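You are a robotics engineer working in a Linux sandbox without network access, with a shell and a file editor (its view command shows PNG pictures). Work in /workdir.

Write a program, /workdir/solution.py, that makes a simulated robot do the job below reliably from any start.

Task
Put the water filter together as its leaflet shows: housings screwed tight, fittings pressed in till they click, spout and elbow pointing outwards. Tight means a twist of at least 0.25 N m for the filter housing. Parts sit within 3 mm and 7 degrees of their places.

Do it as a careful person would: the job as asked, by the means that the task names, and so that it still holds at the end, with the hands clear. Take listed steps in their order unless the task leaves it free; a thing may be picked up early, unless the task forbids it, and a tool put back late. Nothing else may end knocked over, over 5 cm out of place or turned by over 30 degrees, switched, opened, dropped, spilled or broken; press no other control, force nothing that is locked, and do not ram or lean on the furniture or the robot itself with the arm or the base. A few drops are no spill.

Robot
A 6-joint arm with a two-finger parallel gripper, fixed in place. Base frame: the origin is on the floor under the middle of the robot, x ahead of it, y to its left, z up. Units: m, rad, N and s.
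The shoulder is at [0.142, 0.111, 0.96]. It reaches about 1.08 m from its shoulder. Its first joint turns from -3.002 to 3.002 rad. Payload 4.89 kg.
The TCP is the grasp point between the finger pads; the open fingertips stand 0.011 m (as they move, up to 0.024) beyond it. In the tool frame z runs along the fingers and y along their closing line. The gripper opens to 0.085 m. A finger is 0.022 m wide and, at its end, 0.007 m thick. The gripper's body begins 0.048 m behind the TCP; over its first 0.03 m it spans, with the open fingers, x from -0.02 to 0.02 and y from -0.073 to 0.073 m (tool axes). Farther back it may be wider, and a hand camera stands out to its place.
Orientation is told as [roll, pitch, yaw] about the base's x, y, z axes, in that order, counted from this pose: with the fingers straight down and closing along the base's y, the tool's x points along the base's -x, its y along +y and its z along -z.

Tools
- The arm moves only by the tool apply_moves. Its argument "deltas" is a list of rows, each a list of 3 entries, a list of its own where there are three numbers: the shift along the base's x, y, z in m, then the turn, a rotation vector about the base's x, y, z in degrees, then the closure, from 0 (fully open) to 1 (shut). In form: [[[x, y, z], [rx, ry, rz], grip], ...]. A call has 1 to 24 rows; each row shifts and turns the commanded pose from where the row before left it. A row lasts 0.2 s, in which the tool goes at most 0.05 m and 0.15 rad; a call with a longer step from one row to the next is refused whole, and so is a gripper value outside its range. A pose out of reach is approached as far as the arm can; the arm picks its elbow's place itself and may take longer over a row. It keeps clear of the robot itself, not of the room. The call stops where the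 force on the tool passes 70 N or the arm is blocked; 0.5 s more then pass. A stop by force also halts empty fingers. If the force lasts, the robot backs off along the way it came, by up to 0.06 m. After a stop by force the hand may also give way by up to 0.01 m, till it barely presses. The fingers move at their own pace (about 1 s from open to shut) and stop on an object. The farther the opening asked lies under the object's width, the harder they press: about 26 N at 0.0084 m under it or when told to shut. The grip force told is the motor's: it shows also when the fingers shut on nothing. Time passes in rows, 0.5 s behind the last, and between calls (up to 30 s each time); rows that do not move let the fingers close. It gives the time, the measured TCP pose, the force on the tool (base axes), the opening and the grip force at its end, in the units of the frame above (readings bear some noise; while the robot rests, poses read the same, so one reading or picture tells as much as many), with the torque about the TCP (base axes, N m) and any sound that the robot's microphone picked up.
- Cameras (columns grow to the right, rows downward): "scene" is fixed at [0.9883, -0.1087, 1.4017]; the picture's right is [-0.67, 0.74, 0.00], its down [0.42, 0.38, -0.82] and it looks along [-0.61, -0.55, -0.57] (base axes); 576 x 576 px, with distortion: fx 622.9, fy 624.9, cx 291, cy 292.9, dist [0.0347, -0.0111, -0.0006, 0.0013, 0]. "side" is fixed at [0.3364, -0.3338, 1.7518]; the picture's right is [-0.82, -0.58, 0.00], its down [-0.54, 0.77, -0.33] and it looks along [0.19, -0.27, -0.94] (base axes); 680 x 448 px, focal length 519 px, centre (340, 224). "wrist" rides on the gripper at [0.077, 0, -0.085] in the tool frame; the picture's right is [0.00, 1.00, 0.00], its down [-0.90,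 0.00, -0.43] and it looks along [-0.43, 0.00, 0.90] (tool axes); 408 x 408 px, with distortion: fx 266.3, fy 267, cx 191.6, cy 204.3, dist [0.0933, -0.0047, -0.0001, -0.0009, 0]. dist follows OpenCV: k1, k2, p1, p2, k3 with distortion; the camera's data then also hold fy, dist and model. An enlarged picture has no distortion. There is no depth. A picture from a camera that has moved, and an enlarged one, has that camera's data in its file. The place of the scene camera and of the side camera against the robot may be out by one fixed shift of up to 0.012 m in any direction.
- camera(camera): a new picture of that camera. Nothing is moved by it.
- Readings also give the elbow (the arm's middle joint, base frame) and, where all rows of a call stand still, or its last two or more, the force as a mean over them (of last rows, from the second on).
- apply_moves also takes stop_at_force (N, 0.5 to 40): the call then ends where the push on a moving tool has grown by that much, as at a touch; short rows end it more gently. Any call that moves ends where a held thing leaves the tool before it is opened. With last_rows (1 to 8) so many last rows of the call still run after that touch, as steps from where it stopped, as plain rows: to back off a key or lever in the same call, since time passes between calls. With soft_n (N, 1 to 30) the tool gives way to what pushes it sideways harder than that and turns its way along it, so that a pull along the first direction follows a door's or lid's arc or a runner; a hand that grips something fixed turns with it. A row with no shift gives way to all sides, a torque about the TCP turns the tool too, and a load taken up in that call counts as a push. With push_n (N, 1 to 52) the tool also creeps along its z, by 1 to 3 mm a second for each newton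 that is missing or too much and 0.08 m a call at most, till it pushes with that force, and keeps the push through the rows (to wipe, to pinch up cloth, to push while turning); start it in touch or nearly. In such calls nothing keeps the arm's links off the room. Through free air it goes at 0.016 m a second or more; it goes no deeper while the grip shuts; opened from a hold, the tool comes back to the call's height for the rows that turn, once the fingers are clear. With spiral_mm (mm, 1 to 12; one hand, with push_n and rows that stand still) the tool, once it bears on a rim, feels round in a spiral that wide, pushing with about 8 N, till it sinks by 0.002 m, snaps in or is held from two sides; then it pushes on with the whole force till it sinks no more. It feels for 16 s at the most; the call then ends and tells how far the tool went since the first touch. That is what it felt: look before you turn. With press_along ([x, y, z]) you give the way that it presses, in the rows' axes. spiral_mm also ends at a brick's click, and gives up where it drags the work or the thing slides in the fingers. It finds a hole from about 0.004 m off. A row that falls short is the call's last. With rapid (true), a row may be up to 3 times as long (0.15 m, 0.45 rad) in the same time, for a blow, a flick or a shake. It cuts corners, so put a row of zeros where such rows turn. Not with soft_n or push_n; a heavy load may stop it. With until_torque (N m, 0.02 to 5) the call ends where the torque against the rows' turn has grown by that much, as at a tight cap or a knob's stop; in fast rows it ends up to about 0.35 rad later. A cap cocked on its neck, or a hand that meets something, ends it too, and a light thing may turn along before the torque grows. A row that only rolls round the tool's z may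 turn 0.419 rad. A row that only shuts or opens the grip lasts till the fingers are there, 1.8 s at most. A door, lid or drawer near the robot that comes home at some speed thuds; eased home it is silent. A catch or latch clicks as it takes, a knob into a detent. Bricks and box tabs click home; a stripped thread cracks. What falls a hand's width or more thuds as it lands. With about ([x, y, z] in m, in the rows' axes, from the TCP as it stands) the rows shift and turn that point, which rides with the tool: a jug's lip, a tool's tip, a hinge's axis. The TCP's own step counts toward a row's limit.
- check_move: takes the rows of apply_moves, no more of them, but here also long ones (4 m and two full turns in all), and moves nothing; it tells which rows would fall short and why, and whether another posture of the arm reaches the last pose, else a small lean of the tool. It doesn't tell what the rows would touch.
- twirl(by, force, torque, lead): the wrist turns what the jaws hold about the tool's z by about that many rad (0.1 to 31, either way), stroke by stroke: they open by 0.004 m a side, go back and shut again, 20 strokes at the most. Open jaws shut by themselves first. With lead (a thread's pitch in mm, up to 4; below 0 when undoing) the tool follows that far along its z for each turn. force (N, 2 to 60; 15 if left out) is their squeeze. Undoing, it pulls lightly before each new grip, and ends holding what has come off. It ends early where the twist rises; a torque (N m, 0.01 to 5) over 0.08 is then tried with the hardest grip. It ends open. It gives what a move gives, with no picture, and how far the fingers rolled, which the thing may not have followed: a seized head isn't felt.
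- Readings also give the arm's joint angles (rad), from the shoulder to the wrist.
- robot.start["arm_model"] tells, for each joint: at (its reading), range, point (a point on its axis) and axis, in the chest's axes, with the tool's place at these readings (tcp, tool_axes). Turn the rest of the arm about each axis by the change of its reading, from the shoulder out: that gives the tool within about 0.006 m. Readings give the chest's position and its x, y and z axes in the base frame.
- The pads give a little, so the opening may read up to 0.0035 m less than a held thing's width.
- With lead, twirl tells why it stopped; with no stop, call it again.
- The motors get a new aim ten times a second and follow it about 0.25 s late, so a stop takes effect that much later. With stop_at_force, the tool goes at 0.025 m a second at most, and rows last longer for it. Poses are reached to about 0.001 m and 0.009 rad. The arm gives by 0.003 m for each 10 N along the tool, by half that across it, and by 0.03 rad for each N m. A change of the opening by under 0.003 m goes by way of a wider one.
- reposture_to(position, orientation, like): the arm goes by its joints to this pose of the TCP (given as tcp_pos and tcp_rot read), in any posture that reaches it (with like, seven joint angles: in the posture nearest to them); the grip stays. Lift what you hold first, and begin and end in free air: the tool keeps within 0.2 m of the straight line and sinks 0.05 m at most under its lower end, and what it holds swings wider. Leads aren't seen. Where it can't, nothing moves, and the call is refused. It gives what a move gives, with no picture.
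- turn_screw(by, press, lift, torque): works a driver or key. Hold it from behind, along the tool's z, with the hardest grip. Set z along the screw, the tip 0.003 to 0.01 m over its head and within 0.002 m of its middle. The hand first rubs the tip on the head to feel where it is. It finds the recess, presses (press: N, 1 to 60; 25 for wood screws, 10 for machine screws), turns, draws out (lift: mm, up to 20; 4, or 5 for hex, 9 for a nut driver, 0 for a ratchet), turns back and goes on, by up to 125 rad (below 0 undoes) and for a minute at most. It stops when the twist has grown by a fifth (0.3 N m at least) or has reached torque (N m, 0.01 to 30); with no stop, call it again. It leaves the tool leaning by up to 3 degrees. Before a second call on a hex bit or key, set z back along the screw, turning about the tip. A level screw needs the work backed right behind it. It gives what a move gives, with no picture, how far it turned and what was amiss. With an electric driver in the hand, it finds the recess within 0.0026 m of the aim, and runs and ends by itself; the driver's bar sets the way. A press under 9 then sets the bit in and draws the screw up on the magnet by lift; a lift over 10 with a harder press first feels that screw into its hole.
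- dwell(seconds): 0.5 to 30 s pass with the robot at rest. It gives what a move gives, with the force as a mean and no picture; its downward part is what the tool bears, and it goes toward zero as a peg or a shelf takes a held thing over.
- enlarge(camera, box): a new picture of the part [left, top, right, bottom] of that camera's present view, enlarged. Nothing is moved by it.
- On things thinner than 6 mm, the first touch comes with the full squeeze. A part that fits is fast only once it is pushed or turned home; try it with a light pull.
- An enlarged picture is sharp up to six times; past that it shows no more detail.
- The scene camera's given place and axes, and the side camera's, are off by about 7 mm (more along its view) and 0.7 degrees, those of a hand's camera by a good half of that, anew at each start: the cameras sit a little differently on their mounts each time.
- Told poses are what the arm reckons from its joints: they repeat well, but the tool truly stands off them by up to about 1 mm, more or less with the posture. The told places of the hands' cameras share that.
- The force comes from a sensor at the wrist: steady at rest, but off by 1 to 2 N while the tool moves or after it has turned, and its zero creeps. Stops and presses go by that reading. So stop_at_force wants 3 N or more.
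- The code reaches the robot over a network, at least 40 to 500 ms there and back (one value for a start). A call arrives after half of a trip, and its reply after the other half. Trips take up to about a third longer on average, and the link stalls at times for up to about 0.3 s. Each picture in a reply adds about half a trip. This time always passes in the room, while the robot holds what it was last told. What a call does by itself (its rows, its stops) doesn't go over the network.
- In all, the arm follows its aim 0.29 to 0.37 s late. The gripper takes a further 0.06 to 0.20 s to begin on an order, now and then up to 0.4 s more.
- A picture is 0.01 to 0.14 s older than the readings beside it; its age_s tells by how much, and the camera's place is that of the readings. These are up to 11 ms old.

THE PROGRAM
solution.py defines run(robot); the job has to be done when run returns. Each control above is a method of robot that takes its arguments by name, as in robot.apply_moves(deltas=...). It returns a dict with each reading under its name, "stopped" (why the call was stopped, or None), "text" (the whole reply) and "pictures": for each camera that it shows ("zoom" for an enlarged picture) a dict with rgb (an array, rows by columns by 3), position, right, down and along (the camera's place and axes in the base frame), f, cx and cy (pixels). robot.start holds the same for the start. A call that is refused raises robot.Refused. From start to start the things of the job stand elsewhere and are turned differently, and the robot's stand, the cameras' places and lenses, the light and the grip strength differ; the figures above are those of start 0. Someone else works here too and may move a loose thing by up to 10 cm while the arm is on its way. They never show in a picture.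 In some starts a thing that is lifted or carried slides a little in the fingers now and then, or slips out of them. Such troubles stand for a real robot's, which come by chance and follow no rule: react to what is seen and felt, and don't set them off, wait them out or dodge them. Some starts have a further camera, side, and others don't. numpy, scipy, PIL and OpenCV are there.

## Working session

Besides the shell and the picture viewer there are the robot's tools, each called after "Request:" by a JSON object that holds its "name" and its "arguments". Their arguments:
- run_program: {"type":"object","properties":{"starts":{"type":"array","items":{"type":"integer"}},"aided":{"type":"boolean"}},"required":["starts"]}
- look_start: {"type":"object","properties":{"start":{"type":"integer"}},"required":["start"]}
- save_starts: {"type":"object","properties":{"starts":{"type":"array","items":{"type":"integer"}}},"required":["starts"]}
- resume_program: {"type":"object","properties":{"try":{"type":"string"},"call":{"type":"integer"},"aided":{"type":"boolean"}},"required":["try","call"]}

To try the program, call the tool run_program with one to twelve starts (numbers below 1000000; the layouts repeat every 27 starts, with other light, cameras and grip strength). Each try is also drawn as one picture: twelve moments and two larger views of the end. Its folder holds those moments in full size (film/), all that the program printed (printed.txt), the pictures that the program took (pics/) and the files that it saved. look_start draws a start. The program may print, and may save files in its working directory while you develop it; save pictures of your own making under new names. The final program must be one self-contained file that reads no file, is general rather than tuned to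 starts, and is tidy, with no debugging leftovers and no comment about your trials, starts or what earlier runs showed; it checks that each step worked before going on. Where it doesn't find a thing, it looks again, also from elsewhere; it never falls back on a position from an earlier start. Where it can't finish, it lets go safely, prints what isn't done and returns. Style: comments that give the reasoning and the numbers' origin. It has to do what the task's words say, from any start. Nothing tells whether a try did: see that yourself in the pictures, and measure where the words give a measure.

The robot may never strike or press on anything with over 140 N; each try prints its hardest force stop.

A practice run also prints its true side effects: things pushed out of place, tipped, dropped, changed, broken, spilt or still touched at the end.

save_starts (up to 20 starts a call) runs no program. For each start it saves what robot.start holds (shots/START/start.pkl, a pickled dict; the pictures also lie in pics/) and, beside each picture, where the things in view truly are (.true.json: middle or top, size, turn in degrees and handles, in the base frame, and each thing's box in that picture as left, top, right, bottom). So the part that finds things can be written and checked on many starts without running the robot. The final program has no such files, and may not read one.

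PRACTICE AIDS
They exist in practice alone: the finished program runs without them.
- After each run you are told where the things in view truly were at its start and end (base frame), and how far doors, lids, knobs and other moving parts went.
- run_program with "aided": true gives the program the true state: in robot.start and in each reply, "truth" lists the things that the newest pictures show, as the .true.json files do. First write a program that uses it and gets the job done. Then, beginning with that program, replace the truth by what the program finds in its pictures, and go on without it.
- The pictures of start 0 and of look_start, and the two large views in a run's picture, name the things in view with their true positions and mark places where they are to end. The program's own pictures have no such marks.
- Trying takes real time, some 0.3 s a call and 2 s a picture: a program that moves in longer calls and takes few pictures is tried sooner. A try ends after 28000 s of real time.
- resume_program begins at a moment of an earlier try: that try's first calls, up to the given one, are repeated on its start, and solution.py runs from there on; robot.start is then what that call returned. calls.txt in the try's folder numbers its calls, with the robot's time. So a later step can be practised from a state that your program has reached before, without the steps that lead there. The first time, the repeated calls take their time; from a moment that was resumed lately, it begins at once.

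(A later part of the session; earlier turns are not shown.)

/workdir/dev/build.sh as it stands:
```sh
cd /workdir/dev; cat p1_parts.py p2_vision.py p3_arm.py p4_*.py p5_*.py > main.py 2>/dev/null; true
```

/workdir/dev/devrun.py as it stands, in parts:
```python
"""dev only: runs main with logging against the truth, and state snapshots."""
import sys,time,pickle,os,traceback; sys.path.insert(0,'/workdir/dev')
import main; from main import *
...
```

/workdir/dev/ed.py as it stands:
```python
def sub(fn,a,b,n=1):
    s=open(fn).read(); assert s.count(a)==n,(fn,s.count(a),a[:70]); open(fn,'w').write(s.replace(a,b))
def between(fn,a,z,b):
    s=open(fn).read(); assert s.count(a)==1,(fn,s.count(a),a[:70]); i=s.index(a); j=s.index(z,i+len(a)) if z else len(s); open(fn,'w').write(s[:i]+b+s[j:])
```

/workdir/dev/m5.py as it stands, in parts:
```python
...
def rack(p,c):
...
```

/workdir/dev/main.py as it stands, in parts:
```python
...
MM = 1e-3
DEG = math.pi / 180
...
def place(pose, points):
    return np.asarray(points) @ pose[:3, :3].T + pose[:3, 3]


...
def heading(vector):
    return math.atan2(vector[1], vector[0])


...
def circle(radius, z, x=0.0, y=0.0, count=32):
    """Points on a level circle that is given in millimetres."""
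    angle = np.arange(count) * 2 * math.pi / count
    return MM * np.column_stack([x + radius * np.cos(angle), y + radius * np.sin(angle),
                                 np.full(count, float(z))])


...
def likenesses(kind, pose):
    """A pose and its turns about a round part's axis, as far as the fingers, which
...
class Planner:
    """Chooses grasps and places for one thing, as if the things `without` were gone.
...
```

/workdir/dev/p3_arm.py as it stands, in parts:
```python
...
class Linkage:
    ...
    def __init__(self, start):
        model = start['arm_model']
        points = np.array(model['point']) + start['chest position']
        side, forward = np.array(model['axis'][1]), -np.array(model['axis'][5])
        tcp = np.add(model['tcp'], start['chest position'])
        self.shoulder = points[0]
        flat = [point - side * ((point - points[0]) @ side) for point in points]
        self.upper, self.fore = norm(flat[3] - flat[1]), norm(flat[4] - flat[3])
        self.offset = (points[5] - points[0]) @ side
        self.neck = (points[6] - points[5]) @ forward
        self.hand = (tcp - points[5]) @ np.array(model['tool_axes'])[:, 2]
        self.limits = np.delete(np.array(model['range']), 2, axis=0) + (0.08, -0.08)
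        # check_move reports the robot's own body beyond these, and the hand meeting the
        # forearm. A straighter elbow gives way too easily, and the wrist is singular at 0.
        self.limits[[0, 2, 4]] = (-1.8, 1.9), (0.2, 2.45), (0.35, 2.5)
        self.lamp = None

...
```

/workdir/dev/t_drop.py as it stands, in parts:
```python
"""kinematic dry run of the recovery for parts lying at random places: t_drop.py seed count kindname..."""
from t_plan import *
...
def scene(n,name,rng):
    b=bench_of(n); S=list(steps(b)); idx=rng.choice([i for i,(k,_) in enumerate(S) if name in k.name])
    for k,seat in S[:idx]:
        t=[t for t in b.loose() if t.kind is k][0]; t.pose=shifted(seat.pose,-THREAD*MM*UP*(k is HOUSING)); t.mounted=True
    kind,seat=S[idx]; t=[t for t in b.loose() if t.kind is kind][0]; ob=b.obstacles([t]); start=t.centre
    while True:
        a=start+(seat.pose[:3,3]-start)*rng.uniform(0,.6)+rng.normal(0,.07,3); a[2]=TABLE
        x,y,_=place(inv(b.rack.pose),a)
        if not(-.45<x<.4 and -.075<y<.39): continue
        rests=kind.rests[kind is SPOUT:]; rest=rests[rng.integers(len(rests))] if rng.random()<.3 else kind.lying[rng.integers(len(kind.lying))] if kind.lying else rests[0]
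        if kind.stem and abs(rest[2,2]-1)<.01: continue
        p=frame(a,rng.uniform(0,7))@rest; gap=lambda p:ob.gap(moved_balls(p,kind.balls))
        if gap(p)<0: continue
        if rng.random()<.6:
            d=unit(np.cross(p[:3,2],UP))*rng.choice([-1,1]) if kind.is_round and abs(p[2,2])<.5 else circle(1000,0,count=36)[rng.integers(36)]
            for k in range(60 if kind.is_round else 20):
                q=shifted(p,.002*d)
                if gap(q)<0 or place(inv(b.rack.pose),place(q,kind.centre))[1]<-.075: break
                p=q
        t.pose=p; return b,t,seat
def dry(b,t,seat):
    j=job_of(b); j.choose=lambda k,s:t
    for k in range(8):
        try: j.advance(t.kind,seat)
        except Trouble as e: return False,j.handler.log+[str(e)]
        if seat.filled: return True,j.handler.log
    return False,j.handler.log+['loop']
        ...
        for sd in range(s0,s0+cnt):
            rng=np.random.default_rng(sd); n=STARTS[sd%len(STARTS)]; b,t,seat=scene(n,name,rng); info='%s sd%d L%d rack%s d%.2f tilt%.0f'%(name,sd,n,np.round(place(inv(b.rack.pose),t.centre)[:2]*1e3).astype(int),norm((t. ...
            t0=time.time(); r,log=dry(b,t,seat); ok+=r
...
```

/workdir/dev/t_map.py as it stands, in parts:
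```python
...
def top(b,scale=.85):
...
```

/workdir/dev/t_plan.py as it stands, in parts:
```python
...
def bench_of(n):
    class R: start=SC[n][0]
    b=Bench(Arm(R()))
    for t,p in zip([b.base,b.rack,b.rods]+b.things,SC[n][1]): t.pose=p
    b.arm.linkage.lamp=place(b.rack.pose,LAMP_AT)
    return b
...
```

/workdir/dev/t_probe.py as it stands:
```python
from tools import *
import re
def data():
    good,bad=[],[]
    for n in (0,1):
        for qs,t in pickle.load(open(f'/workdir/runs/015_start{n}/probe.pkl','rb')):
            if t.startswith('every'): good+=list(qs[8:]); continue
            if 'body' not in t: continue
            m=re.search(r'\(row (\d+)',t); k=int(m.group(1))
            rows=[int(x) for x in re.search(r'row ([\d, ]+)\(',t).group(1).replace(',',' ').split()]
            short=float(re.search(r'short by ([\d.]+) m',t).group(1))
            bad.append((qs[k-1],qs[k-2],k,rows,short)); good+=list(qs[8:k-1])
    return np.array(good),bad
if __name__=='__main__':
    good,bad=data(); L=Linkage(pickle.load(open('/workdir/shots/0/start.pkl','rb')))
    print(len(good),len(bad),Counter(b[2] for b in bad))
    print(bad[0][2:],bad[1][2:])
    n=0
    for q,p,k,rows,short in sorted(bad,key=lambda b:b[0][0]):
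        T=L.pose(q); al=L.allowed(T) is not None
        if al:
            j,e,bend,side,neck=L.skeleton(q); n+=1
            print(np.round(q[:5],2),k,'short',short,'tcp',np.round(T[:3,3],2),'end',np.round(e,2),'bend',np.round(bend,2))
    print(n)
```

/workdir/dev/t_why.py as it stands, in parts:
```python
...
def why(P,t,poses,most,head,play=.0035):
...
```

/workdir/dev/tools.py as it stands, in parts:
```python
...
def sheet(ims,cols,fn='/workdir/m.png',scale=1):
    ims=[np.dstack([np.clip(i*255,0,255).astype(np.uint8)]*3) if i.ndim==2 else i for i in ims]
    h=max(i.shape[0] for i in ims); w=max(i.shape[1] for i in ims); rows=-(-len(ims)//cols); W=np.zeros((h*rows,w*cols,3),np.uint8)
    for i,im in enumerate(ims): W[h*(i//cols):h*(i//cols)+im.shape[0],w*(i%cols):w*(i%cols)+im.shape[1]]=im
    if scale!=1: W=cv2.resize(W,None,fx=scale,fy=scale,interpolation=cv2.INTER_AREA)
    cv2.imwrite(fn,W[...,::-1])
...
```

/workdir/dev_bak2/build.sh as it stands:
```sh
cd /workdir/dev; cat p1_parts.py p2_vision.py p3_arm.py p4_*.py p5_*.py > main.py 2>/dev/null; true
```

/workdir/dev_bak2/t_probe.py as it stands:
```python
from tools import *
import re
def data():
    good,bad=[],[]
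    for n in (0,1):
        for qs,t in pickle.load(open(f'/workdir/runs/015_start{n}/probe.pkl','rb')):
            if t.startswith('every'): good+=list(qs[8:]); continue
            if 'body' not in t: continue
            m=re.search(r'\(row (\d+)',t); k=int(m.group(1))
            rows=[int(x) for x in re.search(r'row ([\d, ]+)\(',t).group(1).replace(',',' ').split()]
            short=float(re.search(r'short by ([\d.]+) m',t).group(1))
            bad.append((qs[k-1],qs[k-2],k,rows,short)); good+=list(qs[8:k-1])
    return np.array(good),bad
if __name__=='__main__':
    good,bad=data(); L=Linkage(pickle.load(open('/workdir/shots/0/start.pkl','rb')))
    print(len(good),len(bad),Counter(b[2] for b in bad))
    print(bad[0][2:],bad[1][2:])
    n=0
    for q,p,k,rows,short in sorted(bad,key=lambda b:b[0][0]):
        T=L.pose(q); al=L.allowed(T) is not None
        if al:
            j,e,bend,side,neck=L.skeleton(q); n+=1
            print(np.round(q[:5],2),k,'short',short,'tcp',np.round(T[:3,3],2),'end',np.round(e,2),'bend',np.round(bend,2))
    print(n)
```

```bash
cd /workdir/dev; cat t_probe2.py | head -40; cat t_probe4.py | head -40; ls ../runs/*/probe*.pkl; cat > x.py <<'E'
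from t_probe import *
good,bad=data()
g=good[good[:,0]<-1.8]; print(len(g)); 
for q in sorted(map(tuple,g.round(2)))[:40]: print('good',q[:5])
for q,p,k,rows,short in sorted(bad,key=lambda b:b[0][0]):
    if q[0]<-1.7: print('bad',q.round(2)[:5],p.round(2)[:2],short)
E
OMP_NUM_THREADS=1 python x.py | cut -c1-120 | sed 's/np.float64//g' | head -100
```

```text
from t_probe import *
good,bad=data(); L=Linkage(pickle.load(open('/workdir/shots/0/start.pkl','rb')))
B=np.array([b[0] for b in bad]); B=B[B[:,4]<2.55]; G=good[good[:,4]<2.55]
W,H=900,700; im=np.full((H,W,3),255,np.uint8)
px=lambda q:(int(W/2+q[0]*200),int(H/2+100-q[1]*300))
for q in G: cv2.circle(im,px(q),1,(0,160,0),-1)
for q in B: cv2.circle(im,px(q),3,(255,0,0),-1)
for x in (-2,-1,0,1,2): cv2.line(im,(int(W/2+x*200),0),(int(W/2+x*200),H),(180,180,180))
for y in (-.5,0,.5,1): cv2.line(im,(0,int(H/2+100-y*300)),(W,int(H/2+100-y*300)),(180,180,180))
sheet([im],1)
for q in sorted(B,key=lambda q:q[0]):
    if q[1]>0 : 
        j,e,bend,side,neck=L.skeleton(q); print(np.round(q,2),'tcp',np.round(L.pose(q)[:3,3],2),'end',np.round(e,2),'bend',np.round(bend,2), 'wrist', np.round(bend+L.neck*neck,2))
print('q4 bad min', np.sort([b[0][4] for b in bad if b[0][4]>2.3])[:8])
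from tools import *
import re
L=Linkage(pickle.load(open('/workdir/shots/0/start.pkl','rb')))
good,bad=[],[]; c=Counter()
for n in (0,1):
    for qs,t in pickle.load(open(f'/workdir/runs/020_start{n}/probe.pkl','rb')):
        if t.startswith('every'): good+=list(qs[8:]); c['ok']+=1; continue
        m=re.search(r'\(row (\d+): ([^;]*)',t)
        if not m: c[t[:30]]+=1; continue
        c[m.group(2)]+=1
        if 'body' not in m.group(2): continue
        k=int(m.group(1))
        if k>9: bad.append(qs[k-1]); good+=list(qs[8:k-1])
print(c)
good=np.array(good); bad=np.array(bad)
def pts(q):
    j,e,bend,side,neck=L.skeleton(q); return np.array([j,e,bend,bend+L.neck*neck,L.pose(q)[:3,3]])
if __name__=='__main__':
    al=lambda q:L.margin(L.pose(q),q)>=0
    B=[q for q in bad if al(q)]; G=[q for q in good if al(q)]
    print(len(bad),len(B),len(G))
    ims=[]
    for which in (1,2,3):
        im=np.full((700,420,3),255,np.uint8)
        px=lambda p:(int(330-p[0]*700),int(350-p[1]*700))[::1]
        for q in G:
            p=pts(q)[which]
            if p[2]<1.0: cv2.circle(im,px(p),1,(0,160,0),-1)
        for q in B: cv2.circle(im,px(pts(q)[which]),2,(255,0,0),-1)
        for r in (.1,.2,.3,.4): cv2.circle(im,px((0,0)),int(r*700),(180,180,180))
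        ims.append(im)
    sheet(ims,3)
    for q in sorted(B,key=lambda q:q[0])[::max(1,len(B)//40)]: print(np.round(q[:5],2),np.round(pts(q)[1:4],2).tolist())
../runs/015_start0/probe.pkl
../runs/015_start1/probe.pkl
../runs/020_start0/probe.pkl
../runs/020_start1/probe.pkl
268
good ((-2.06), (1.09), (0.81), (0.71), (1.66))
good ((-2.04), (0.77), (1.47), (0.92), (1.33))
good ((-2.02), (0.7), (1.04), (0.87), (1.59))
good ((-2.02), (1.24), (0.55), (0.54), (2.02))
good ((-2.01), (0.03), (1.56), (1.38), (1.39))
good ((-2.01), (0.72), (1.59), (2.07), (1.68))
good ((-2.0), (0.08), (1.86), (2.07), (1.73))
good ((-2.0), (0.18), (1.69), (1.12), (0.97))
good ((-2.0), (0.81), (1.52), (1.32), (1.11))
good ((-2.0), (0.87), (0.79), (0.69), (1.98))
good ((-1.99), (0.14), (1.64), (1.38), (1.46))
good ((-1.99), (0.71), (1.45), (1.74), (2.01))
good ((-1.98), (0.04), (1.87), (1.29), (1.77))
good ((-1.98), (0.2), (1.35), (1.18), (1.67))
good ((-1.98), (0.28), (2.23), (3.28), (1.97))
good ((-1.98), (0.81), (2.39), (4.4), (2.07))
good ((-1.98), (0.96), (0.93), (0.69), (1.66))
good ((-1.97), (-0.08), (2.01), (1.7), (1.96))
good ((-1.97), (-0.01), (1.71), (1.83), (0.97))
good ((-1.97), (0.0), (1.59), (1.18), (2.04))
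good ((-1.97), (0.12), (1.88), (1.78), (0.41))
good ((-1.97), (0.81), (0.64), (0.59), (1.44))
good ((-1.96), (-0.05), (1.93), (2.46), (1.23))
good ((-1.96), (0.18), (1.96), (1.81), (0.79))
good ((-1.96), (0.18), (2.16), (2.6), (1.42))
good ((-1.96), (0.56), (1.8), (1.8), (1.27))
good ((-1.96), (0.69), (1.48), (0.84), (1.33))
good ((-1.95), (-0.11), (1.63), (1.57), (1.24))
good ((-1.95), (-0.0), (1.68), (1.41), (1.63))
good ((-1.95), (0.07), (2.27), (2.3), (1.59))
good ((-1.95), (0.25), (1.86), (1.44), (1.52))
good ((-1.95), (0.56), (1.16), (0.65), (1.71))
good ((-1.95), (1.08), (0.71), (0.54), (2.02))
good ((-1.94), (-0.03), (1.87), (1.58), (1.93))
good ((-1.94), (0.03), (1.82), (1.9), (1.63))
good ((-1.94), (0.06), (1.78), (1.42), (1.45))
good ((-1.94), (0.08), (1.55), (1.42), (1.39))
good ((-1.94), (0.15), (1.54), (1.43), (0.7))
good ((-1.94), (0.15), (2.15), (2.46), (0.95))
good ((-1.94), (0.6), (1.09), (0.48), (1.34))
bad [-2.1   0.78  0.95  0.86  1.59] [-2.02  0.7 ] 0.063
bad [-2.06 -0.01  1.94  1.31  1.77] [-1.98  0.04] 0.024
bad [-2.06 -0.08  1.76  1.8   0.97] [-1.97 -0.01] 0.028
bad [-2.05  0.18  1.32  1.13  1.67] [-1.98  0.2 ] 0.033
bad [-2.05  0.16  2.07  1.9   0.79] [-1.96  0.18] 0.028
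bad [-2.04  0.63  1.08  0.63  1.71] [-1.95  0.56] 0.049
bad [-2.04 -0.15  2.11  1.72  1.96] [-1.97 -0.08] 0.044
bad [-2.04  0.08  1.95  1.82  0.41] [-1.97  0.12] 0.02
bad [-2.04 -0.08  1.73  1.38  1.63] [-1.95 -0.  ] 0.017
bad [-2.04  0.24  1.95  1.52  1.52] [-1.95  0.25] 0.038
bad [-2.04 -0.12  2.01  2.48  1.23] [-1.96 -0.05] 0.027
bad [-2.03  0.01  2.46  2.43  1.59] [-1.95  0.07] 0.072
bad [-2.03  0.68  0.99  0.45  1.34] [-1.94  0.6 ] 0.031
bad [-2.02  0.11  1.54  1.4   0.7 ] [-1.94  0.15] 0.014
bad [-2.02 -0.03  1.9   1.91  1.63] [-1.94  0.03] 0.01
bad [-2.02 -0.11  1.96  1.59  1.93] [-1.94 -0.03] 0.017
bad [-2.02 -0.19  1.65  1.51  1.24] [-1.95 -0.11] 0.033
bad [-2.02  0.24  1.99  2.56  1.87] [-1.93  0.25] 0.015
bad [-2.01  0.53  1.54  1.49  1.32] [-1.93  0.49] 0.053
bad [-2.01  0.02  1.84  1.42  1.45] [-1.94  0.06] 0.005
bad [-2.    0.2   1.64  1.07  1.96] [-1.92  0.22] 0.004
bad [-2.    0.65  1.35  1.45  1.54] [-1.92  0.58] 0.014
bad [-1.99 -0.13  2.16  2.07  0.35] [-1.93 -0.05] 0.027
bad [-1.99  0.55  1.98  2.45  1.81] [-1.93  0.51] 0.049
bad [-1.99 -0.19  1.7   1.52  1.98] [-1.92 -0.09] 0.029
bad [-1.98  0.26  1.44  1.44  1.09] [-1.92  0.27] 0.038
bad [-1.98  0.31  2.39  2.84  0.68] [-1.92  0.31] 0.005
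bad [-1.98  0.41  1.19  0.35  1.55] [-1.9   0.39] 0.036
bad [-1.98  0.54  1.07  1.09  1.69] [-1.9   0.49] 0.022
bad [-1.97  0.21  2.33  3.88  0.93] [-1.91  0.22] 0.003
bad [-1.96  0.59  2.26  3.47  1.87] [-1.9   0.54] 0.012
bad [-1.96  0.55  1.76  1.47  1.12] [-1.9   0.51] 0.005
bad [-1.96  0.36  2.34  2.9   1.13] [-1.9   0.35] 0.04
bad [-1.95 -0.13  2.17  2.59  1.04] [-1.86 -0.02] 0.022
bad [-1.95  0.48  1.64  0.81  1.82] [-1.88  0.45] 0.014
bad [-1.95  0.36  1.94  2.04  1.1 ] [-1.88  0.35] 0.037
bad [-1.95  0.27  1.67  1.17  1.58] [-1.89  0.28] 0.012
bad [-1.95 -0.1   2.23  2.17  1.46] [-1.89 -0.04] 0.025
bad [-1.95  0.41  1.7   2.1   1.62] [-1.86  0.38] 0.035
bad [-1.94 -0.25  2.    1.97  1.62] [-1.88 -0.16] 0.031
bad [-1.94 -0.13  2.35  2.21  1.59] [-1.87 -0.05] 0.045
bad [-1.94  0.3   2.11  2.65  1.33] [-1.87  0.3 ] 0.006
bad [-1.94  0.3   1.87  1.5   1.57] [-1.85  0.3 ] 0.013
bad [-1.94 -0.29  2.12  1.45  1.11] [-1.87 -0.18] 0.037
bad [-1.94  0.28  1.71  1.29  1.67] [-1.85  0.28] 0.007
bad [-1.93 -0.19  1.95  2.09  1.27] [-1.85 -0.07] 0.013
bad [-1.93  0.35  1.75  0.85  1.16] [-1.86  0.34] 0.017
bad [-1.92  0.48  2.04  2.49  2.17] [-1.87  0.45] 0.006
bad [-1.92 -0.21  1.78  1.58  1.93] [-1.84 -0.08] 0.013
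bad [-1.92  0.37  1.49  1.48  1.14] [-1.84  0.35] 0.012
bad [-1.92  0.31  1.77  2.    1.56] [-1.86  0.31] 0.006
bad [-1.91  0.12  2.46  2.06  0.9 ] [-1.86  0.15] 0.021
bad [-1.91  0.37  1.9   1.4   2.05] [-1.85  0.36] 0.009
bad [-1.91 -0.21  1.77  1.65  1.78] [-1.85 -0.13] 0.009
bad [-1.91 -0.25  1.99  1.75  1.56] [-1.83 -0.11] 0.019
bad [-1.9   0.3   2.47  3.02  1.77] [-1.84  0.3 ] 0.006
bad [-1.9   0.35  1.84  2.35  2.09] [-1.85  0.34] 0.005
bad [-1.9  -0.38  2.23  2.22  0.9 ] [-1.85 -0.26] 0.042
bad [-1.89 -0.21  1.83  1.7   1.62] [-1.83 -0.11] 0.004
```

```bash
cd /workdir/dev; python - <<'E'
from ed import *
sub('p3_arm.py',"(-1.8, 1.9), (0.2","(-1.84, 1.9), (0.2")
s=open('t_drop.py').read()
s=s.replace("""        x,y,_=place(inv(b.rack.pose),a)
        if not(-.45<x<.4 and -.075<y<.39): continue""","""        if os.environ.get('WIDE'): a=place(b.rack.pose,(rng.uniform(.2,.5),rng.uniform(-.07,.25),0))
        x,y,_=place(inv(b.rack.pose),a)
        if not(-.45<x<(.55 if os.environ.get('WIDE') else .4) and -.075<y<.39): continue""")
s=s.replace("for k in range(8):","for k in range(14):")
s=s.replace("rack%s d%.2f tilt%.0f'%(name,sd,n,np.round(place(inv(b.rack.pose),t.centre)[:2]*1e3).astype(int),norm((t.centre-b.arm.linkage.shoulder)[:2]),","rack%s d%.2f h%.2f tilt%.0f'%(name,sd,n,np.round(place(inv(b.rack.pose),t.centre)[:2]*1e3).astype(int),norm((t.centre-b.arm.linkage.shoulder)[:2]),heading(t.centre-b.arm.linkage.shoulder),")
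open('t_drop.py','w').write(s)
E
sh build.sh; cat > x.py <<'E'
from t_plan import *
for n in STARTS:
    b=bench_of(n); L=b.arm.linkage; o=[]
    for x,y in ((-290,-50),(-290,350),(290,350),(290,-50),(400,-50)):
        p=place(b.rack.pose,(x*MM,y*MM,0))-L.shoulder; d=norm(p[:2]); o.append('%.2f/%.2f'%(d,heading(p)-math.asin(min(1,L.offset/d))))
    print(n,L.shoulder.round(2),*o, 'base',(place(inv(b.rack.pose),b.base.centre)[:2]*1e3).round())
E
OMP_NUM_THREADS=1 python x.py; (WIDE=1 OMP_NUM_THREADS=1 timeout 550 python t_drop.py 0 25 elbow > d1.txt 2>&1 &) ; WIDE=1 OMP_NUM_THREADS=1 timeout 500 python t_drop.py 100 25 valve bung > d2.txt 2>&1; cat d1.txt d2.txt
```

```text
0 [0.06 0.   0.96] 0.76/-0.79 1.05/-1.06 0.84/-1.68 0.44/-1.78 0.44/-2.03 base [-67. 171.]
1 [ 0.06 -0.    0.96] 0.83/1.07 1.04/0.73 0.71/0.10 0.35/0.23 0.30/-0.14 base [-12. 169.]
2 [0.06 0.   0.96] 0.80/-0.74 1.08/-1.02 0.84/-1.62 0.45/-1.66 0.44/-1.92 base [ -0. 160.]
3 [0.06 0.   0.96] 0.78/-0.70 1.04/-0.99 0.80/-1.62 0.40/-1.67 0.39/-1.96 base [  4. 132.]
4 [0.06 0.   0.96] 0.83/1.07 1.04/0.73 0.71/0.10 0.35/0.24 0.29/-0.14 base [  0. 160.]
6 [0.06 0.   0.96] 0.78/-0.69 1.04/-0.99 0.80/-1.62 0.40/-1.67 0.39/-1.96 base [-41. 163.]
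7 [ 0.06 -0.    0.96] 0.74/-0.74 1.01/-1.03 0.79/-1.68 0.39/-1.80 0.40/-2.08 base [ 21. 145.]
8 [0.06 0.   0.96] 0.81/1.03 1.01/0.68 0.70/0.04 0.33/0.12 0.28/-0.28 base [-22. 149.]
10 [0.06 0.   0.96] 0.81/-0.74 1.08/-1.02 0.85/-1.62 0.45/-1.66 0.44/-1.91 base [ -8. 145.]
11 [0.06 0.   0.96] 0.82/-0.66 1.07/-0.95 0.80/-1.56 0.42/-1.54 0.39/-1.83 base [ 12. 180.]
12 [ 0.06 -0.    0.96] 0.81/1.05 1.02/0.70 0.70/0.06 0.33/0.14 0.29/-0.26 base [ 19. 157.]
13 [0.06 0.   0.96] 0.83/1.07 1.04/0.73 0.71/0.10 0.35/0.24 0.30/-0.14 base [ 12. 167.]
14 [0.06 0.   0.96] 0.81/-0.74 1.08/-1.02 0.85/-1.62 0.45/-1.66 0.44/-1.91 base [ 38. 219.]
15 [ 0.06 -0.    0.96] 0.83/0.93 1.07/0.63 0.79/0.02 0.41/0.05 0.38/-0.24 base [ 19. 157.]
16 [ 0.06 -0.    0.96] 0.83/1.07 1.04/0.73 0.71/0.10 0.35/0.24 0.29/-0.14 base [  0. 158.]
27 [0.06 0.   0.96] 0.76/-0.79 1.05/-1.06 0.84/-1.68 0.44/-1.77 0.45/-2.02 base [-67. 171.]
28 [ 0.06 -0.    0.96] 0.83/1.07 1.04/0.73 0.71/0.10 0.35/0.24 0.29/-0.14 base [-12. 169.]
29 [0.06 0.   0.96] 0.81/-0.74 1.08/-1.02 0.85/-1.62 0.45/-1.66 0.44/-1.91 base [  1. 160.]
30 [ 0.06 -0.    0.96] 0.78/-0.70 1.04/-0.99 0.80/-1.62 0.40/-1.67 0.39/-1.96 base [  4. 131.]
31 [ 0.06 -0.    0.96] 0.83/1.07 1.04/0.73 0.71/0.10 0.35/0.24 0.30/-0.14 base [  0. 160.]
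32 [0.06 0.   0.96] 0.79/1.04 1.00/0.69 0.70/0.03 0.32/0.08 0.28/-0.33 base [  6. 169.]
33 [ 0.06 -0.    0.96] 0.78/-0.70 1.04/-0.99 0.80/-1.62 0.40/-1.67 0.39/-1.96 base [-41. 163.]
34 [ 0.06 -0.    0.96] 0.74/-0.74 1.01/-1.03 0.79/-1.68 0.39/-1.80 0.39/-2.08 base [ 21. 145.]
35 [0.06 0.   0.96] 0.81/1.03 1.01/0.68 0.70/0.04 0.33/0.13 0.28/-0.28 base [-21. 149.]
36 [0.06 0.   0.96] 0.49/-0.29 0.82/-0.52 0.78/-1.26 0.42/-1.71 0.49/-1.85 base [-16. 156.]
37 [ 0.06 -0.    0.96] 0.81/-0.75 1.08/-1.02 0.85/-1.62 0.45/-1.66 0.44/-1.92 base [ -9. 145.]
38 [0.06 0.   0.96] 0.82/-0.66 1.07/-0.95 0.80/-1.56 0.42/-1.54 0.39/-1.83 base [ 12. 180.]
39 [0.06 0.   0.96] 0.81/1.04 1.02/0.70 0.70/0.06 0.33/0.14 0.29/-0.26 base [ 19. 157.]
40 [0.06 0.   0.96] 0.83/1.07 1.04/0.73 0.71/0.10 0.35/0.24 0.29/-0.14 base [ 11. 167.]
41 [0.06 0.   0.96] 0.81/-0.74 1.08/-1.02 0.85/-1.62 0.45/-1.66 0.44/-1.91 base [ 38. 219.]
42 [ 0.06 -0.    0.96] 0.83/0.93 1.07/0.63 0.79/0.03 0.41/0.06 0.38/-0.24 base [ 19. 157.]
FAIL elbow sd14 L16 rack[421  58] d0.39 h0.19 tilt90 found no way to take it 9s
elbow 24 of 25 56s
FAIL valve sd117 L36 rack[443  63] d0.60 h-1.49 tilt90 found no way to take it 9s
valve 24 of 25 45s
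FAIL bung sd102 L11 rack[399 140] d0.58 h-1.51 tilt62 shove shove shove shove shove shove shove shove shove shove shove shove shove shove loop 212s
OK   bung sd124 L0 rack[479 -75] d0.44 h-1.91 tilt90 shove shove shove shove bung0(2) bung0(5) 36s
bung 24 of 25 392s
```

```bash
cd /workdir/dev; (OMP_NUM_THREADS=1 timeout 1500 python t_drop.py 0 60 bung meter stopper seal > d1.txt 2>&1 &) ; OMP_NUM_THREADS=1 timeout 1500 python t_drop.py 0 60 elbow valve cartridge housing > d2.txt 2>&1; sleep 5; cat d1.txt d2.txt | cut -c1-200
```

```text
FAIL bung sd2 L2 rack[-221  379] d1.06 h-0.96 tilt62 found no way to take it 5s
OK   bung sd5 L6 rack[-48  84] d0.68 h-0.88 tilt90 shove mete0(0) bung53(3) bung0(4) 48s
OK   bung sd11 L13 rack[230 109] d0.51 h0.54 tilt62 hous0(0) shove bung0(5) 16s
OK   bung sd19 L31 rack[ 55 239] d0.72 h0.66 tilt62 shove shove hous0(0) bung0(3) 33s
OK   bung sd24 L36 rack[-161  146] d0.58 h-0.41 tilt62 shove bung26(2) bung0(2) 43s
OK   bung sd55 L36 rack[-163  158] d0.60 h-0.42 tilt62 shove bung20(2) bung0(2) 35s
bung 59 of 60 483s
OK   elbow sd11 L13 rack[-70  84] d0.70 h0.94 tilt180 shove elbo1(6) elbo1(3) 4s
OK   elbow sd29 L41 rack[59 37] d0.62 h-1.02 tilt90 shove elbo20(3) elbo1(3) 8s
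FAIL elbow sd49 L30 rack[17 42] d0.61 h-0.92 tilt180 shove shove shove shove shove shove shove shove shove shove shove shove shove shove loop 25s
OK   elbow sd56 L37 rack[-54 230] d0.84 h-1.02 tilt90 shove shove shove elbo42(3) elbo1(3) 15s
elbow 59 of 60 176s
valve 60 of 60 189s
FAIL cartridge sd9 L11 rack[-46 272] d0.86 h-0.98 tilt90 shove found no way to take it 18s
FAIL cartridge sd13 L15 rack[-140  132] d0.81 h0.80 tilt90 shove found no way to take it 12s
OK   cartridge sd18 L30 rack[-306  162] d0.92 h-0.72 tilt90 shove cart0(1) cart1(3) 4s
OK   cartridge sd29 L41 rack[-198  260] d0.95 h-0.91 tilt90 shove shove cart0(3) 4s
FAIL cartridge sd36 L6 rack[-280  309] d1.00 h-0.84 tilt90 found no way to take it 9s
OK   cartridge sd39 L10 rack[-283  218] d0.97 h-0.81 tilt90 shove cart0(1) cart0(2) 2s
OK   cartridge sd50 L31 rack[-167  169] d0.83 h0.93 tilt90 shove shove mete0(0) cart0(3) 10s
cartridge 57 of 60 107s
FAIL housing sd12 L14 rack[59 56] d0.64 h-1.03 tilt90 found no way to take it 5s
housing 59 of 60 31s
```

```bash
cd /workdir/dev; pgrep -af t_drop; cat d1.txt d2.txt | cut -c1-200; diff <(cat ../dev_bak3/p4_b_plan.py) p4_b_plan.py; head -5 ../solution.py
```

```text
FAIL bung sd2 L2 rack[-221  379] d1.06 h-0.96 tilt62 found no way to take it 5s
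OK   bung sd5 L6 rack[-48  84] d0.68 h-0.88 tilt90 shove mete0(0) bung53(3) bung0(4) 48s
OK   bung sd11 L13 rack[230 109] d0.51 h0.54 tilt62 hous0(0) shove bung0(5) 16s
OK   bung sd19 L31 rack[ 55 239] d0.72 h0.66 tilt62 shove shove hous0(0) bung0(3) 33s
OK   bung sd24 L36 rack[-161  146] d0.58 h-0.41 tilt62 shove bung26(2) bung0(2) 43s
OK   bung sd55 L36 rack[-163  158] d0.60 h-0.42 tilt62 shove bung20(2) bung0(2) 35s
bung 59 of 60 483s
OK   meter sd4 L4 rack[-322  146] d0.94 h1.04 tilt90 shove mete55(2) mete0(2) 19s
OK   meter sd48 L29 rack[149 146] d0.68 h-1.21 tilt62 shove mete0(2) 23s
meter 60 of 60 176s
OK   stopper sd14 L16 rack[ 10 235] d0.74 h0.71 tilt180 shove shove stop0(4) stop0(3) 55s
OK   stopper sd43 L14 rack[-10  96] d0.71 h-0.98 tilt90 shove stop13(4) stop0(3) 15s
FAIL stopper sd54 L35 rack[81 77] d0.56 h0.74 tilt90 shove shove shove shove shove shove shove shove shove shove shove shove shove shove loop 188s
stopper 59 of 60 383s
OK   seal sd51 L32 rack[157 349] d0.74 h0.40 tilt0 hous0(0) shove seal0(2) 5s
seal 60 of 60 60s
OK   elbow sd11 L13 rack[-70  84] d0.70 h0.94 tilt180 shove elbo1(6) elbo1(3) 4s
OK   elbow sd29 L41 rack[59 37] d0.62 h-1.02 tilt90 shove elbo20(3) elbo1(3) 8s
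FAIL elbow sd49 L30 rack[17 42] d0.61 h-0.92 tilt180 shove shove shove shove shove shove shove shove shove shove shove shove shove shove loop 25s
OK   elbow sd56 L37 rack[-54 230] d0.84 h-1.02 tilt90 shove shove shove elbo42(3) elbo1(3) 15s
elbow 59 of 60 176s
valve 60 of 60 189s
FAIL cartridge sd9 L11 rack[-46 272] d0.86 h-0.98 tilt90 shove found no way to take it 18s
FAIL cartridge sd13 L15 rack[-140  132] d0.81 h0.80 tilt90 shove found no way to take it 12s
OK   cartridge sd18 L30 rack[-306  162] d0.92 h-0.72 tilt90 shove cart0(1) cart1(3) 4s
OK   cartridge sd29 L41 rack[-198  260] d0.95 h-0.91 tilt90 shove shove cart0(3) 4s
FAIL cartridge sd36 L6 rack[-280  309] d1.00 h-0.84 tilt90 found no way to take it 9s
OK   cartridge sd39 L10 rack[-283  218] d0.97 h-0.81 tilt90 shove cart0(1) cart0(2) 2s
OK   cartridge sd50 L31 rack[-167  169] d0.83 h0.93 tilt90 shove shove mete0(0) cart0(3) 10s
cartridge 57 of 60 107s
FAIL housing sd12 L14 rack[59 56] d0.64 h-1.03 tilt90 found no way to take it 5s
housing 59 of 60 31s
16a17
> PINCH_LEANS = [side + lean for side in (-90, 90) for lean in (-45, -30, -15, 0, 15, 30, 45)]
107c108
<                                               LEANS if proper else (-105, -90, -75, 75, 90, 105)):
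---
>                                               LEANS if proper else PINCH_LEANS):
325,326c326,327
<         more room or is easier to reach, or at least along its wall, which turns it. None if
<         there is no such way."""
---
>         more room or is easier to reach, or at least along its wall, which turns it, but not
>         towards the bench's edge. None if there is no such way."""
330,331c331,338
<         def ease(shift):
<             return room(shift) - max(0.8, norm((self.thing.centre + shift - self.arm.linkage.shoulder)[:2]))
---
>         def remoteness(shift):
>             there = self.thing.centre + shift
>             return (max(0.8, norm((there - self.arm.linkage.shoulder)[:2]))
>                     + max(0.3, norm((there - self.bench.base.centre)[:2])))
> 
>         def is_safe(shift):
>             now, then = place(inv(self.bench.rack.pose), [self.thing.centre, self.thing.centre + shift])[:, 1]
>             return then > min(now, FRONT_EDGE + 40 * MM) - 1 * MM and remoteness(shift) < remoteness(0) + 10 * MM
344,345c351,353
<                   for far in (20, 35, 80, 150) if all(room(part * way) > least for part in range(5, far + 1, 5))]
<         for shift in sorted(shifts, key=lambda shift: 0.1 * norm(shift) - ease(shift)):
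---
>                   for far in (20, 35, 80, 150)
>                   if is_safe(far * way) and all(room(part * way) > least for part in range(5, far + 1, 5))]
>         for shift in sorted(shifts, key=lambda shift: 0.1 * norm(shift) + remoteness(shift) - room(shift)):
"""Assemble the water filter in the order of its leaflet.

The hand camera finds every part by fitting the part's outline to edges in the
pictures, after calibrating itself on the filter base. Each part is then taken
with a grasp that is checked for reach and clearance, looked at in the fingers,
```

```bash
cd /workdir; rm -rf /tmp/old; mkdir /tmp/old; cp dev/*.py dev/build.sh /tmp/old/; cp dev_bak3/solution_032.py /tmp/old/main.py; cd /tmp/old; grep -n "sys.path" *.py | head; sed -i "s#sys.path.insert(0,'/workdir/dev')#sys.path.insert(0,'/tmp/old')#" *.py; export OMP_NUM_THREADS=1; (timeout 400 python t_drop.py 54 1 stopper > o1.txt 2>&1 &); for a in "9 1 cartridge" "13 1 cartridge" "36 1 cartridge" "49 1 elbow" "12 1 housing"; do timeout 200 python t_drop.py $a; done | cut -c1-200; sleep 20; cat o1.txt; python -c "import t_drop,main; print(main.__file__)"
```

```text
devrun.py:2:import sys,time,pickle,os,traceback; sys.path.insert(0,'/workdir/dev')
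fitshape.py:1:import sys; sys.path.insert(0,'/workdir/dev')
meas.py:1:import sys; sys.path.insert(0,'/workdir/dev')
t_cand.py:1:import sys; sys.path.insert(0,'/workdir/dev')
t_search.py:1:import sys; sys.path.insert(0,'/workdir/dev')
t_seeds.py:1:import sys; sys.path.insert(0,'/workdir/dev')
tools.py:1:import sys,pickle,json,time; sys.path.insert(0,'/workdir/dev')
OK   cartridge sd9 L11 rack[-46 272] d0.86 h-0.98 tilt90 shove shove shove shove shove shove shove shove shove shove shove cart2(3) cart2(3) 49s
cartridge 1 of 1 49s
FAIL cartridge sd13 L15 rack[-140  132] d0.81 h0.80 tilt90 shove found no way to take it 25s
cartridge 0 of 1 25s
FAIL cartridge sd36 L6 rack[-280  309] d1.00 h-0.84 tilt90 shove found no way to take it 21s
cartridge 0 of 1 21s
FAIL elbow sd49 L30 rack[17 42] d0.61 h-0.92 tilt180 shove shove shove shove shove shove shove shove shove shove shove shove shove shove loop 26s
elbow 0 of 1 26s
FAIL housing sd12 L14 rack[59 56] d0.64 h-1.03 tilt90 found no way to take it 4s
housing 0 of 1 4s
/tmp/old/main.py
```

```bash
cd /workdir/dev; cat /tmp/old/o1.txt | cut -c1-200; cat t_map.py | head -40; cat t_why.py; grep -n "def sheet" -A12 tools.py
```

```text
"""t_map.py scene : top view of the believed scene in the rack's frame"""
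from t_plan import *
def top(b,scale=.85):
    im=np.full((int(560*scale),int(900*scale),3),255,np.uint8); R=inv(b.rack.pose)
    px=lambda p:((place(R,p)[...,:2]*1e3*(1,-1)+(520,470))*scale)
    for t in b.known():
        for s in t.kind.solids:
            cv2.polylines(im,[cv2.convexHull(px(place(t.pose,s.points)).astype(np.int32))],True,(0,0,0) if not t.mounted else (0,150,0))
        if t.kind.grips: cv2.putText(im,t.kind.name.split()[-1][:4],tuple(px(t.centre).astype(int).tolist()),0,.35,(200,0,0))
    s=px(b.arm.linkage.shoulder); cv2.putText(im,'shoulder at %d,%d'%tuple(place(R,b.arm.linkage.shoulder)[:2]*1e3),(5,12),0,.4,(0,0,255))
    return im
if __name__=='__main__': sheet([top(bench_of(int(n))) for n in sys.argv[1:]],2)
from t_plan import *
def why(P,t,poses,most,head,play=.0035):
    kind=t.kind; b=P.bench; ob=P.obstacles; L=least_lean(kind,poses,most); res={}
    fam={}
    for h,l in zip(holds(kind),L):
        if np.isfinite(l): fam.setdefault(h.family,[]).append(h)
    for f,hs in fam.items():
        h=min(hs,key=lambda h:h.cost); c=res.setdefault(f[:3],Counter())
        for p in poses:
            tool=p@h.tool; a=P.arm.linkage.allowed(tool)
            if a is None: c['reach']+=1; continue
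            if P.arm.linkage.allowed(shifted(tool,head*UP)) is None: c['head']+=1; continue
            hand,arm=P.arm.body(tool,a,sweep(h.grip.width,play))
            if over_table(hand)<FLOOR_GAP-1e-4: c['table']+=1; continue
            if over_table(arm)<0: c['armtable']+=1; continue
            hand[:,2]+=SIDE_GAP-FLOOR_GAP+1e-4
            g1,g2=ob.gaps(hand),ob.gaps(arm); g=np.minimum(g1,g2); i=np.argmin(g)
            if g[i]<SIDE_GAP: c[('arm-' if g2[i]<g1[i] else '')+(ob.owners[i].kind.name.split()[-1] if ob.owners[i] else 'furn')]+=1; continue
            c['OK' if passes(kind,p,h,play,0) else 'itself']+=1
    out={}
    for f,c in res.items(): out.setdefault((f[:2],'OK' if 'OK' in c else '/'.join(sorted(c))),[]).append(f[2])
    return '; '.join('%d,%d %s %s'%(*k[0],k[1],sorted(v) if len(v)<3 else '%d..%d'%(min(v),max(v))) for k,v in sorted(out.items()))
if __name__=='__main__':
    b=bench_at(sys.argv[1],int(sys.argv[2])); kind,seat=list(steps(b))[sum(t.mounted for t in b.things)]
    for t in b.loose():
        if t.kind is kind:
            P=Planner(b,t); print('dist %.3f'%norm((t.centre-P.arm.linkage.shoulder)[:2]),'tilt %.1f'%(tilt(t.pose)/DEG),'rack',np.round(place(inv(b.rack.pose),t.centre)*1e3,1))
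            print(' pick',why(P,t,likenesses(kind,t.pose),62*DEG,.03))
    t=P.thing; print(' put',why(P,t,seat.poses(kind),78*DEG,seat.stations[0]))
12:def sheet(ims,cols,fn='/workdir/m.png',scale=1):
13-    ims=[np.dstack([np.clip(i*255,0,255).astype(np.uint8)]*3) if i.ndim==2 else i for i in ims]
14-    h=max(i.shape[0] for i in ims); w=max(i.shape[1] for i in ims); rows=-(-len(ims)//cols); W=np.zeros((h*rows,w*cols,3),np.uint8)
15-    for i,im in enumerate(ims): W[h*(i//cols):h*(i//cols)+im.shape[0],w*(i%cols):w*(i%cols)+im.shape[1]]=im
16-    if scale!=1: W=cv2.resize(W,None,fx=scale,fy=scale,interpolation=cv2.INTER_AREA)
17-    cv2.imwrite(fn,W[...,::-1])
18-def draw(v,items,scale=1,others=(),crop=None):
19-    im=cv2.resize(v.rgb,None,fx=scale,fy=scale,interpolation=cv2.INTER_CUBIC)
20-    for kind,pose in items:
21-        for u in (v.project(outline(v,kind,pose,others)[0])+.5)*scale-.5:
22-            cv2.circle(im,(int(u[0]*16),int(u[1]*16)),10,(255,0,255),-1,cv2.LINE_AA,4)
23-    return im
24-class Replay:
```

```bash
cd /workdir/dev; cat > x.py <<'E'
from t_drop import *
from t_map import top
from t_why import why
ims=[]
for name,sd in (('cartridge',9),('cartridge',13),('cartridge',36),('elbow',49),('housing',12),('stopper',54)):
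    rng=np.random.default_rng(sd); n=STARTS[sd%len(STARTS)]; b,t,seat=scene(n,name,rng)
    im=top(b,.75); c=place(inv(b.rack.pose),t.centre)[:2]*1e3; cv2.circle(im,tuple(((c*(1,-1)+(520,470))*.75).astype(int).tolist()),4,(255,0,255),-1); cv2.putText(im,'%s %d'%(name,sd),(5,30),0,.5,(0,0,0)); ims.append(im)
    P=Planner(b,t); print(name,sd,why(P,t,likenesses(t.kind,t.pose),62*DEG,.03)[:500])
sheet(ims,2)
E
OMP_NUM_THREADS=1 python x.py
```

```text
cartridge 9 0,0 arm-housing/reach -135..150; 0,0 base/cartridge/reach [-105, 105]; 0,0 base/reach -128..128; 0,0 cartridge/head/reach [-75, 75]; 0,0 cartridge/reach [-90, 90]; 0,0 reach -60..60; 0,0 reach/table [-150]; 1,0 arm-housing/base/reach [-135, 135]; 1,0 arm-housing/reach [150]; 1,0 base/reach -128..128; 1,0 cartridge/reach [-75, 75]; 1,0 reach -60..60; 1,0 reach/table [-150]; 2,0 arm-housing/reach [150]; 2,0 base/cartridge/head/reach [-60, 60]; 2,0 base/reach -135..135; 2,0 reach -53..53; 2,0 reach
cartridge 13 0,0 arm-meter/head/table [-30]; 0,0 base/rack/reach/table [38]; 0,0 base/reach -120..120; 0,0 head/table [30]; 0,0 reach -150..150; 1,0 arm-meter/armtable/reach/table [-30]; 1,0 base/reach -90..90; 1,0 cartridge/reach [-105, 105]; 1,0 rack/reach/table [38]; 1,0 reach -150..150; 1,0 reach/table [30]; 2,0 armtable/base/reach [-30]; 2,0 base/cartridge/reach -105..105; 2,0 base/reach -60..60; 2,0 base/reach/valve [45]; 2,0 cartridge/reach [-90, 90]; 2,0 reach -150..150; 2,0 reach/table [30]; 2,0 rea
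cartridge 36 0,0 arm-base/armtable/reach [-30]; 0,0 block/head/reach [-75, 75]; 0,0 block/reach -60..60; 0,0 block/reach/table [38]; 0,0 block/reach/valve [-38]; 0,0 reach -150..150; 0,0 reach/table [30]; 1,0 arm-base/armtable/reach [-30]; 1,0 arm-cartridge/block/reach -45..45; 1,0 arm-cartridge/reach [-53, 53]; 1,0 arm-cartridge/reach/table [38]; 1,0 block/reach [-60, 60]; 1,0 reach -150..150; 1,0 reach/table [30]; 2,0 arm-cartridge/armtable/reach [-30]; 2,0 arm-cartridge/reach -60..60; 2,0 arm-cartridge/re
elbow 49 0,0 base/housing/rack [165]; 0,0 base/rack [135, 150]; 0,0 housing -180..180; 0,0 rack/table [128]; 0,0 reach [120]; 0,180 base/housing/rack [-165]; 0,180 base/rack -150..-128; 0,180 housing -180..180; 0,180 housing/table [128]; 0,180 reach [-120]; 0,180 table [120]; 1,90 reach -180..180; 1,270 base/rack 135..165; 1,270 base/reach/table [128]; 1,270 housing -180..180; 1,270 reach [120]; 2,0 base/housing/itself/rack [150]; 2,0 base/itself/rack [128, 135]; 2,0 housing -180..180; 2,0 reach [120]; 2
housing 12 0,0 base/housing/rack/reach [-90, 90]; 0,0 base/rack/reach -75..75; 0,0 housing/reach -128..128; 0,0 housing/reach/table [-135, 135]; 0,0 housing/table [-150, 150]; 0,0 rack/reach [38]; 0,0 rack/reach/table [30]; 1,0 base/housing/reach -120..120; 1,0 base/housing/table -135..135; 1,0 base/table [150]; 1,0 housing/reach -90..90; 1,0 reach/table [30]; 1,0 table [-150]; 2,0 base/housing/reach [-90, 90]; 2,0 base/reach [-105, 105]; 2,0 base/reach/table [-120, 120]; 2,0 base/table -135..150; 2,0 hous
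stopper 54 0,0 arm-housing/housing/reach [150]; 0,0 base/housing/reach [-90, 90]; 0,0 base/reach -75..75; 0,0 base/reach/table [38]; 0,0 housing/reach -135..135; 0,0 reach/table [-150, 30]; 1,0 base/housing/reach -75..75; 1,0 base/reach -53..53; 1,0 base/reach/table [38]; 1,0 housing/reach -135..150; 1,0 reach/table [-150, 30]; 2,0 base/housing/reach [-90, 90]; 2,0 base/reach -75..75; 2,0 housing/reach -135..135; 3,0 base/reach [105, 120]; 3,0 housing/reach 60..90; 3,0 reach -120..-75; 3,0 reach/table [-60
```

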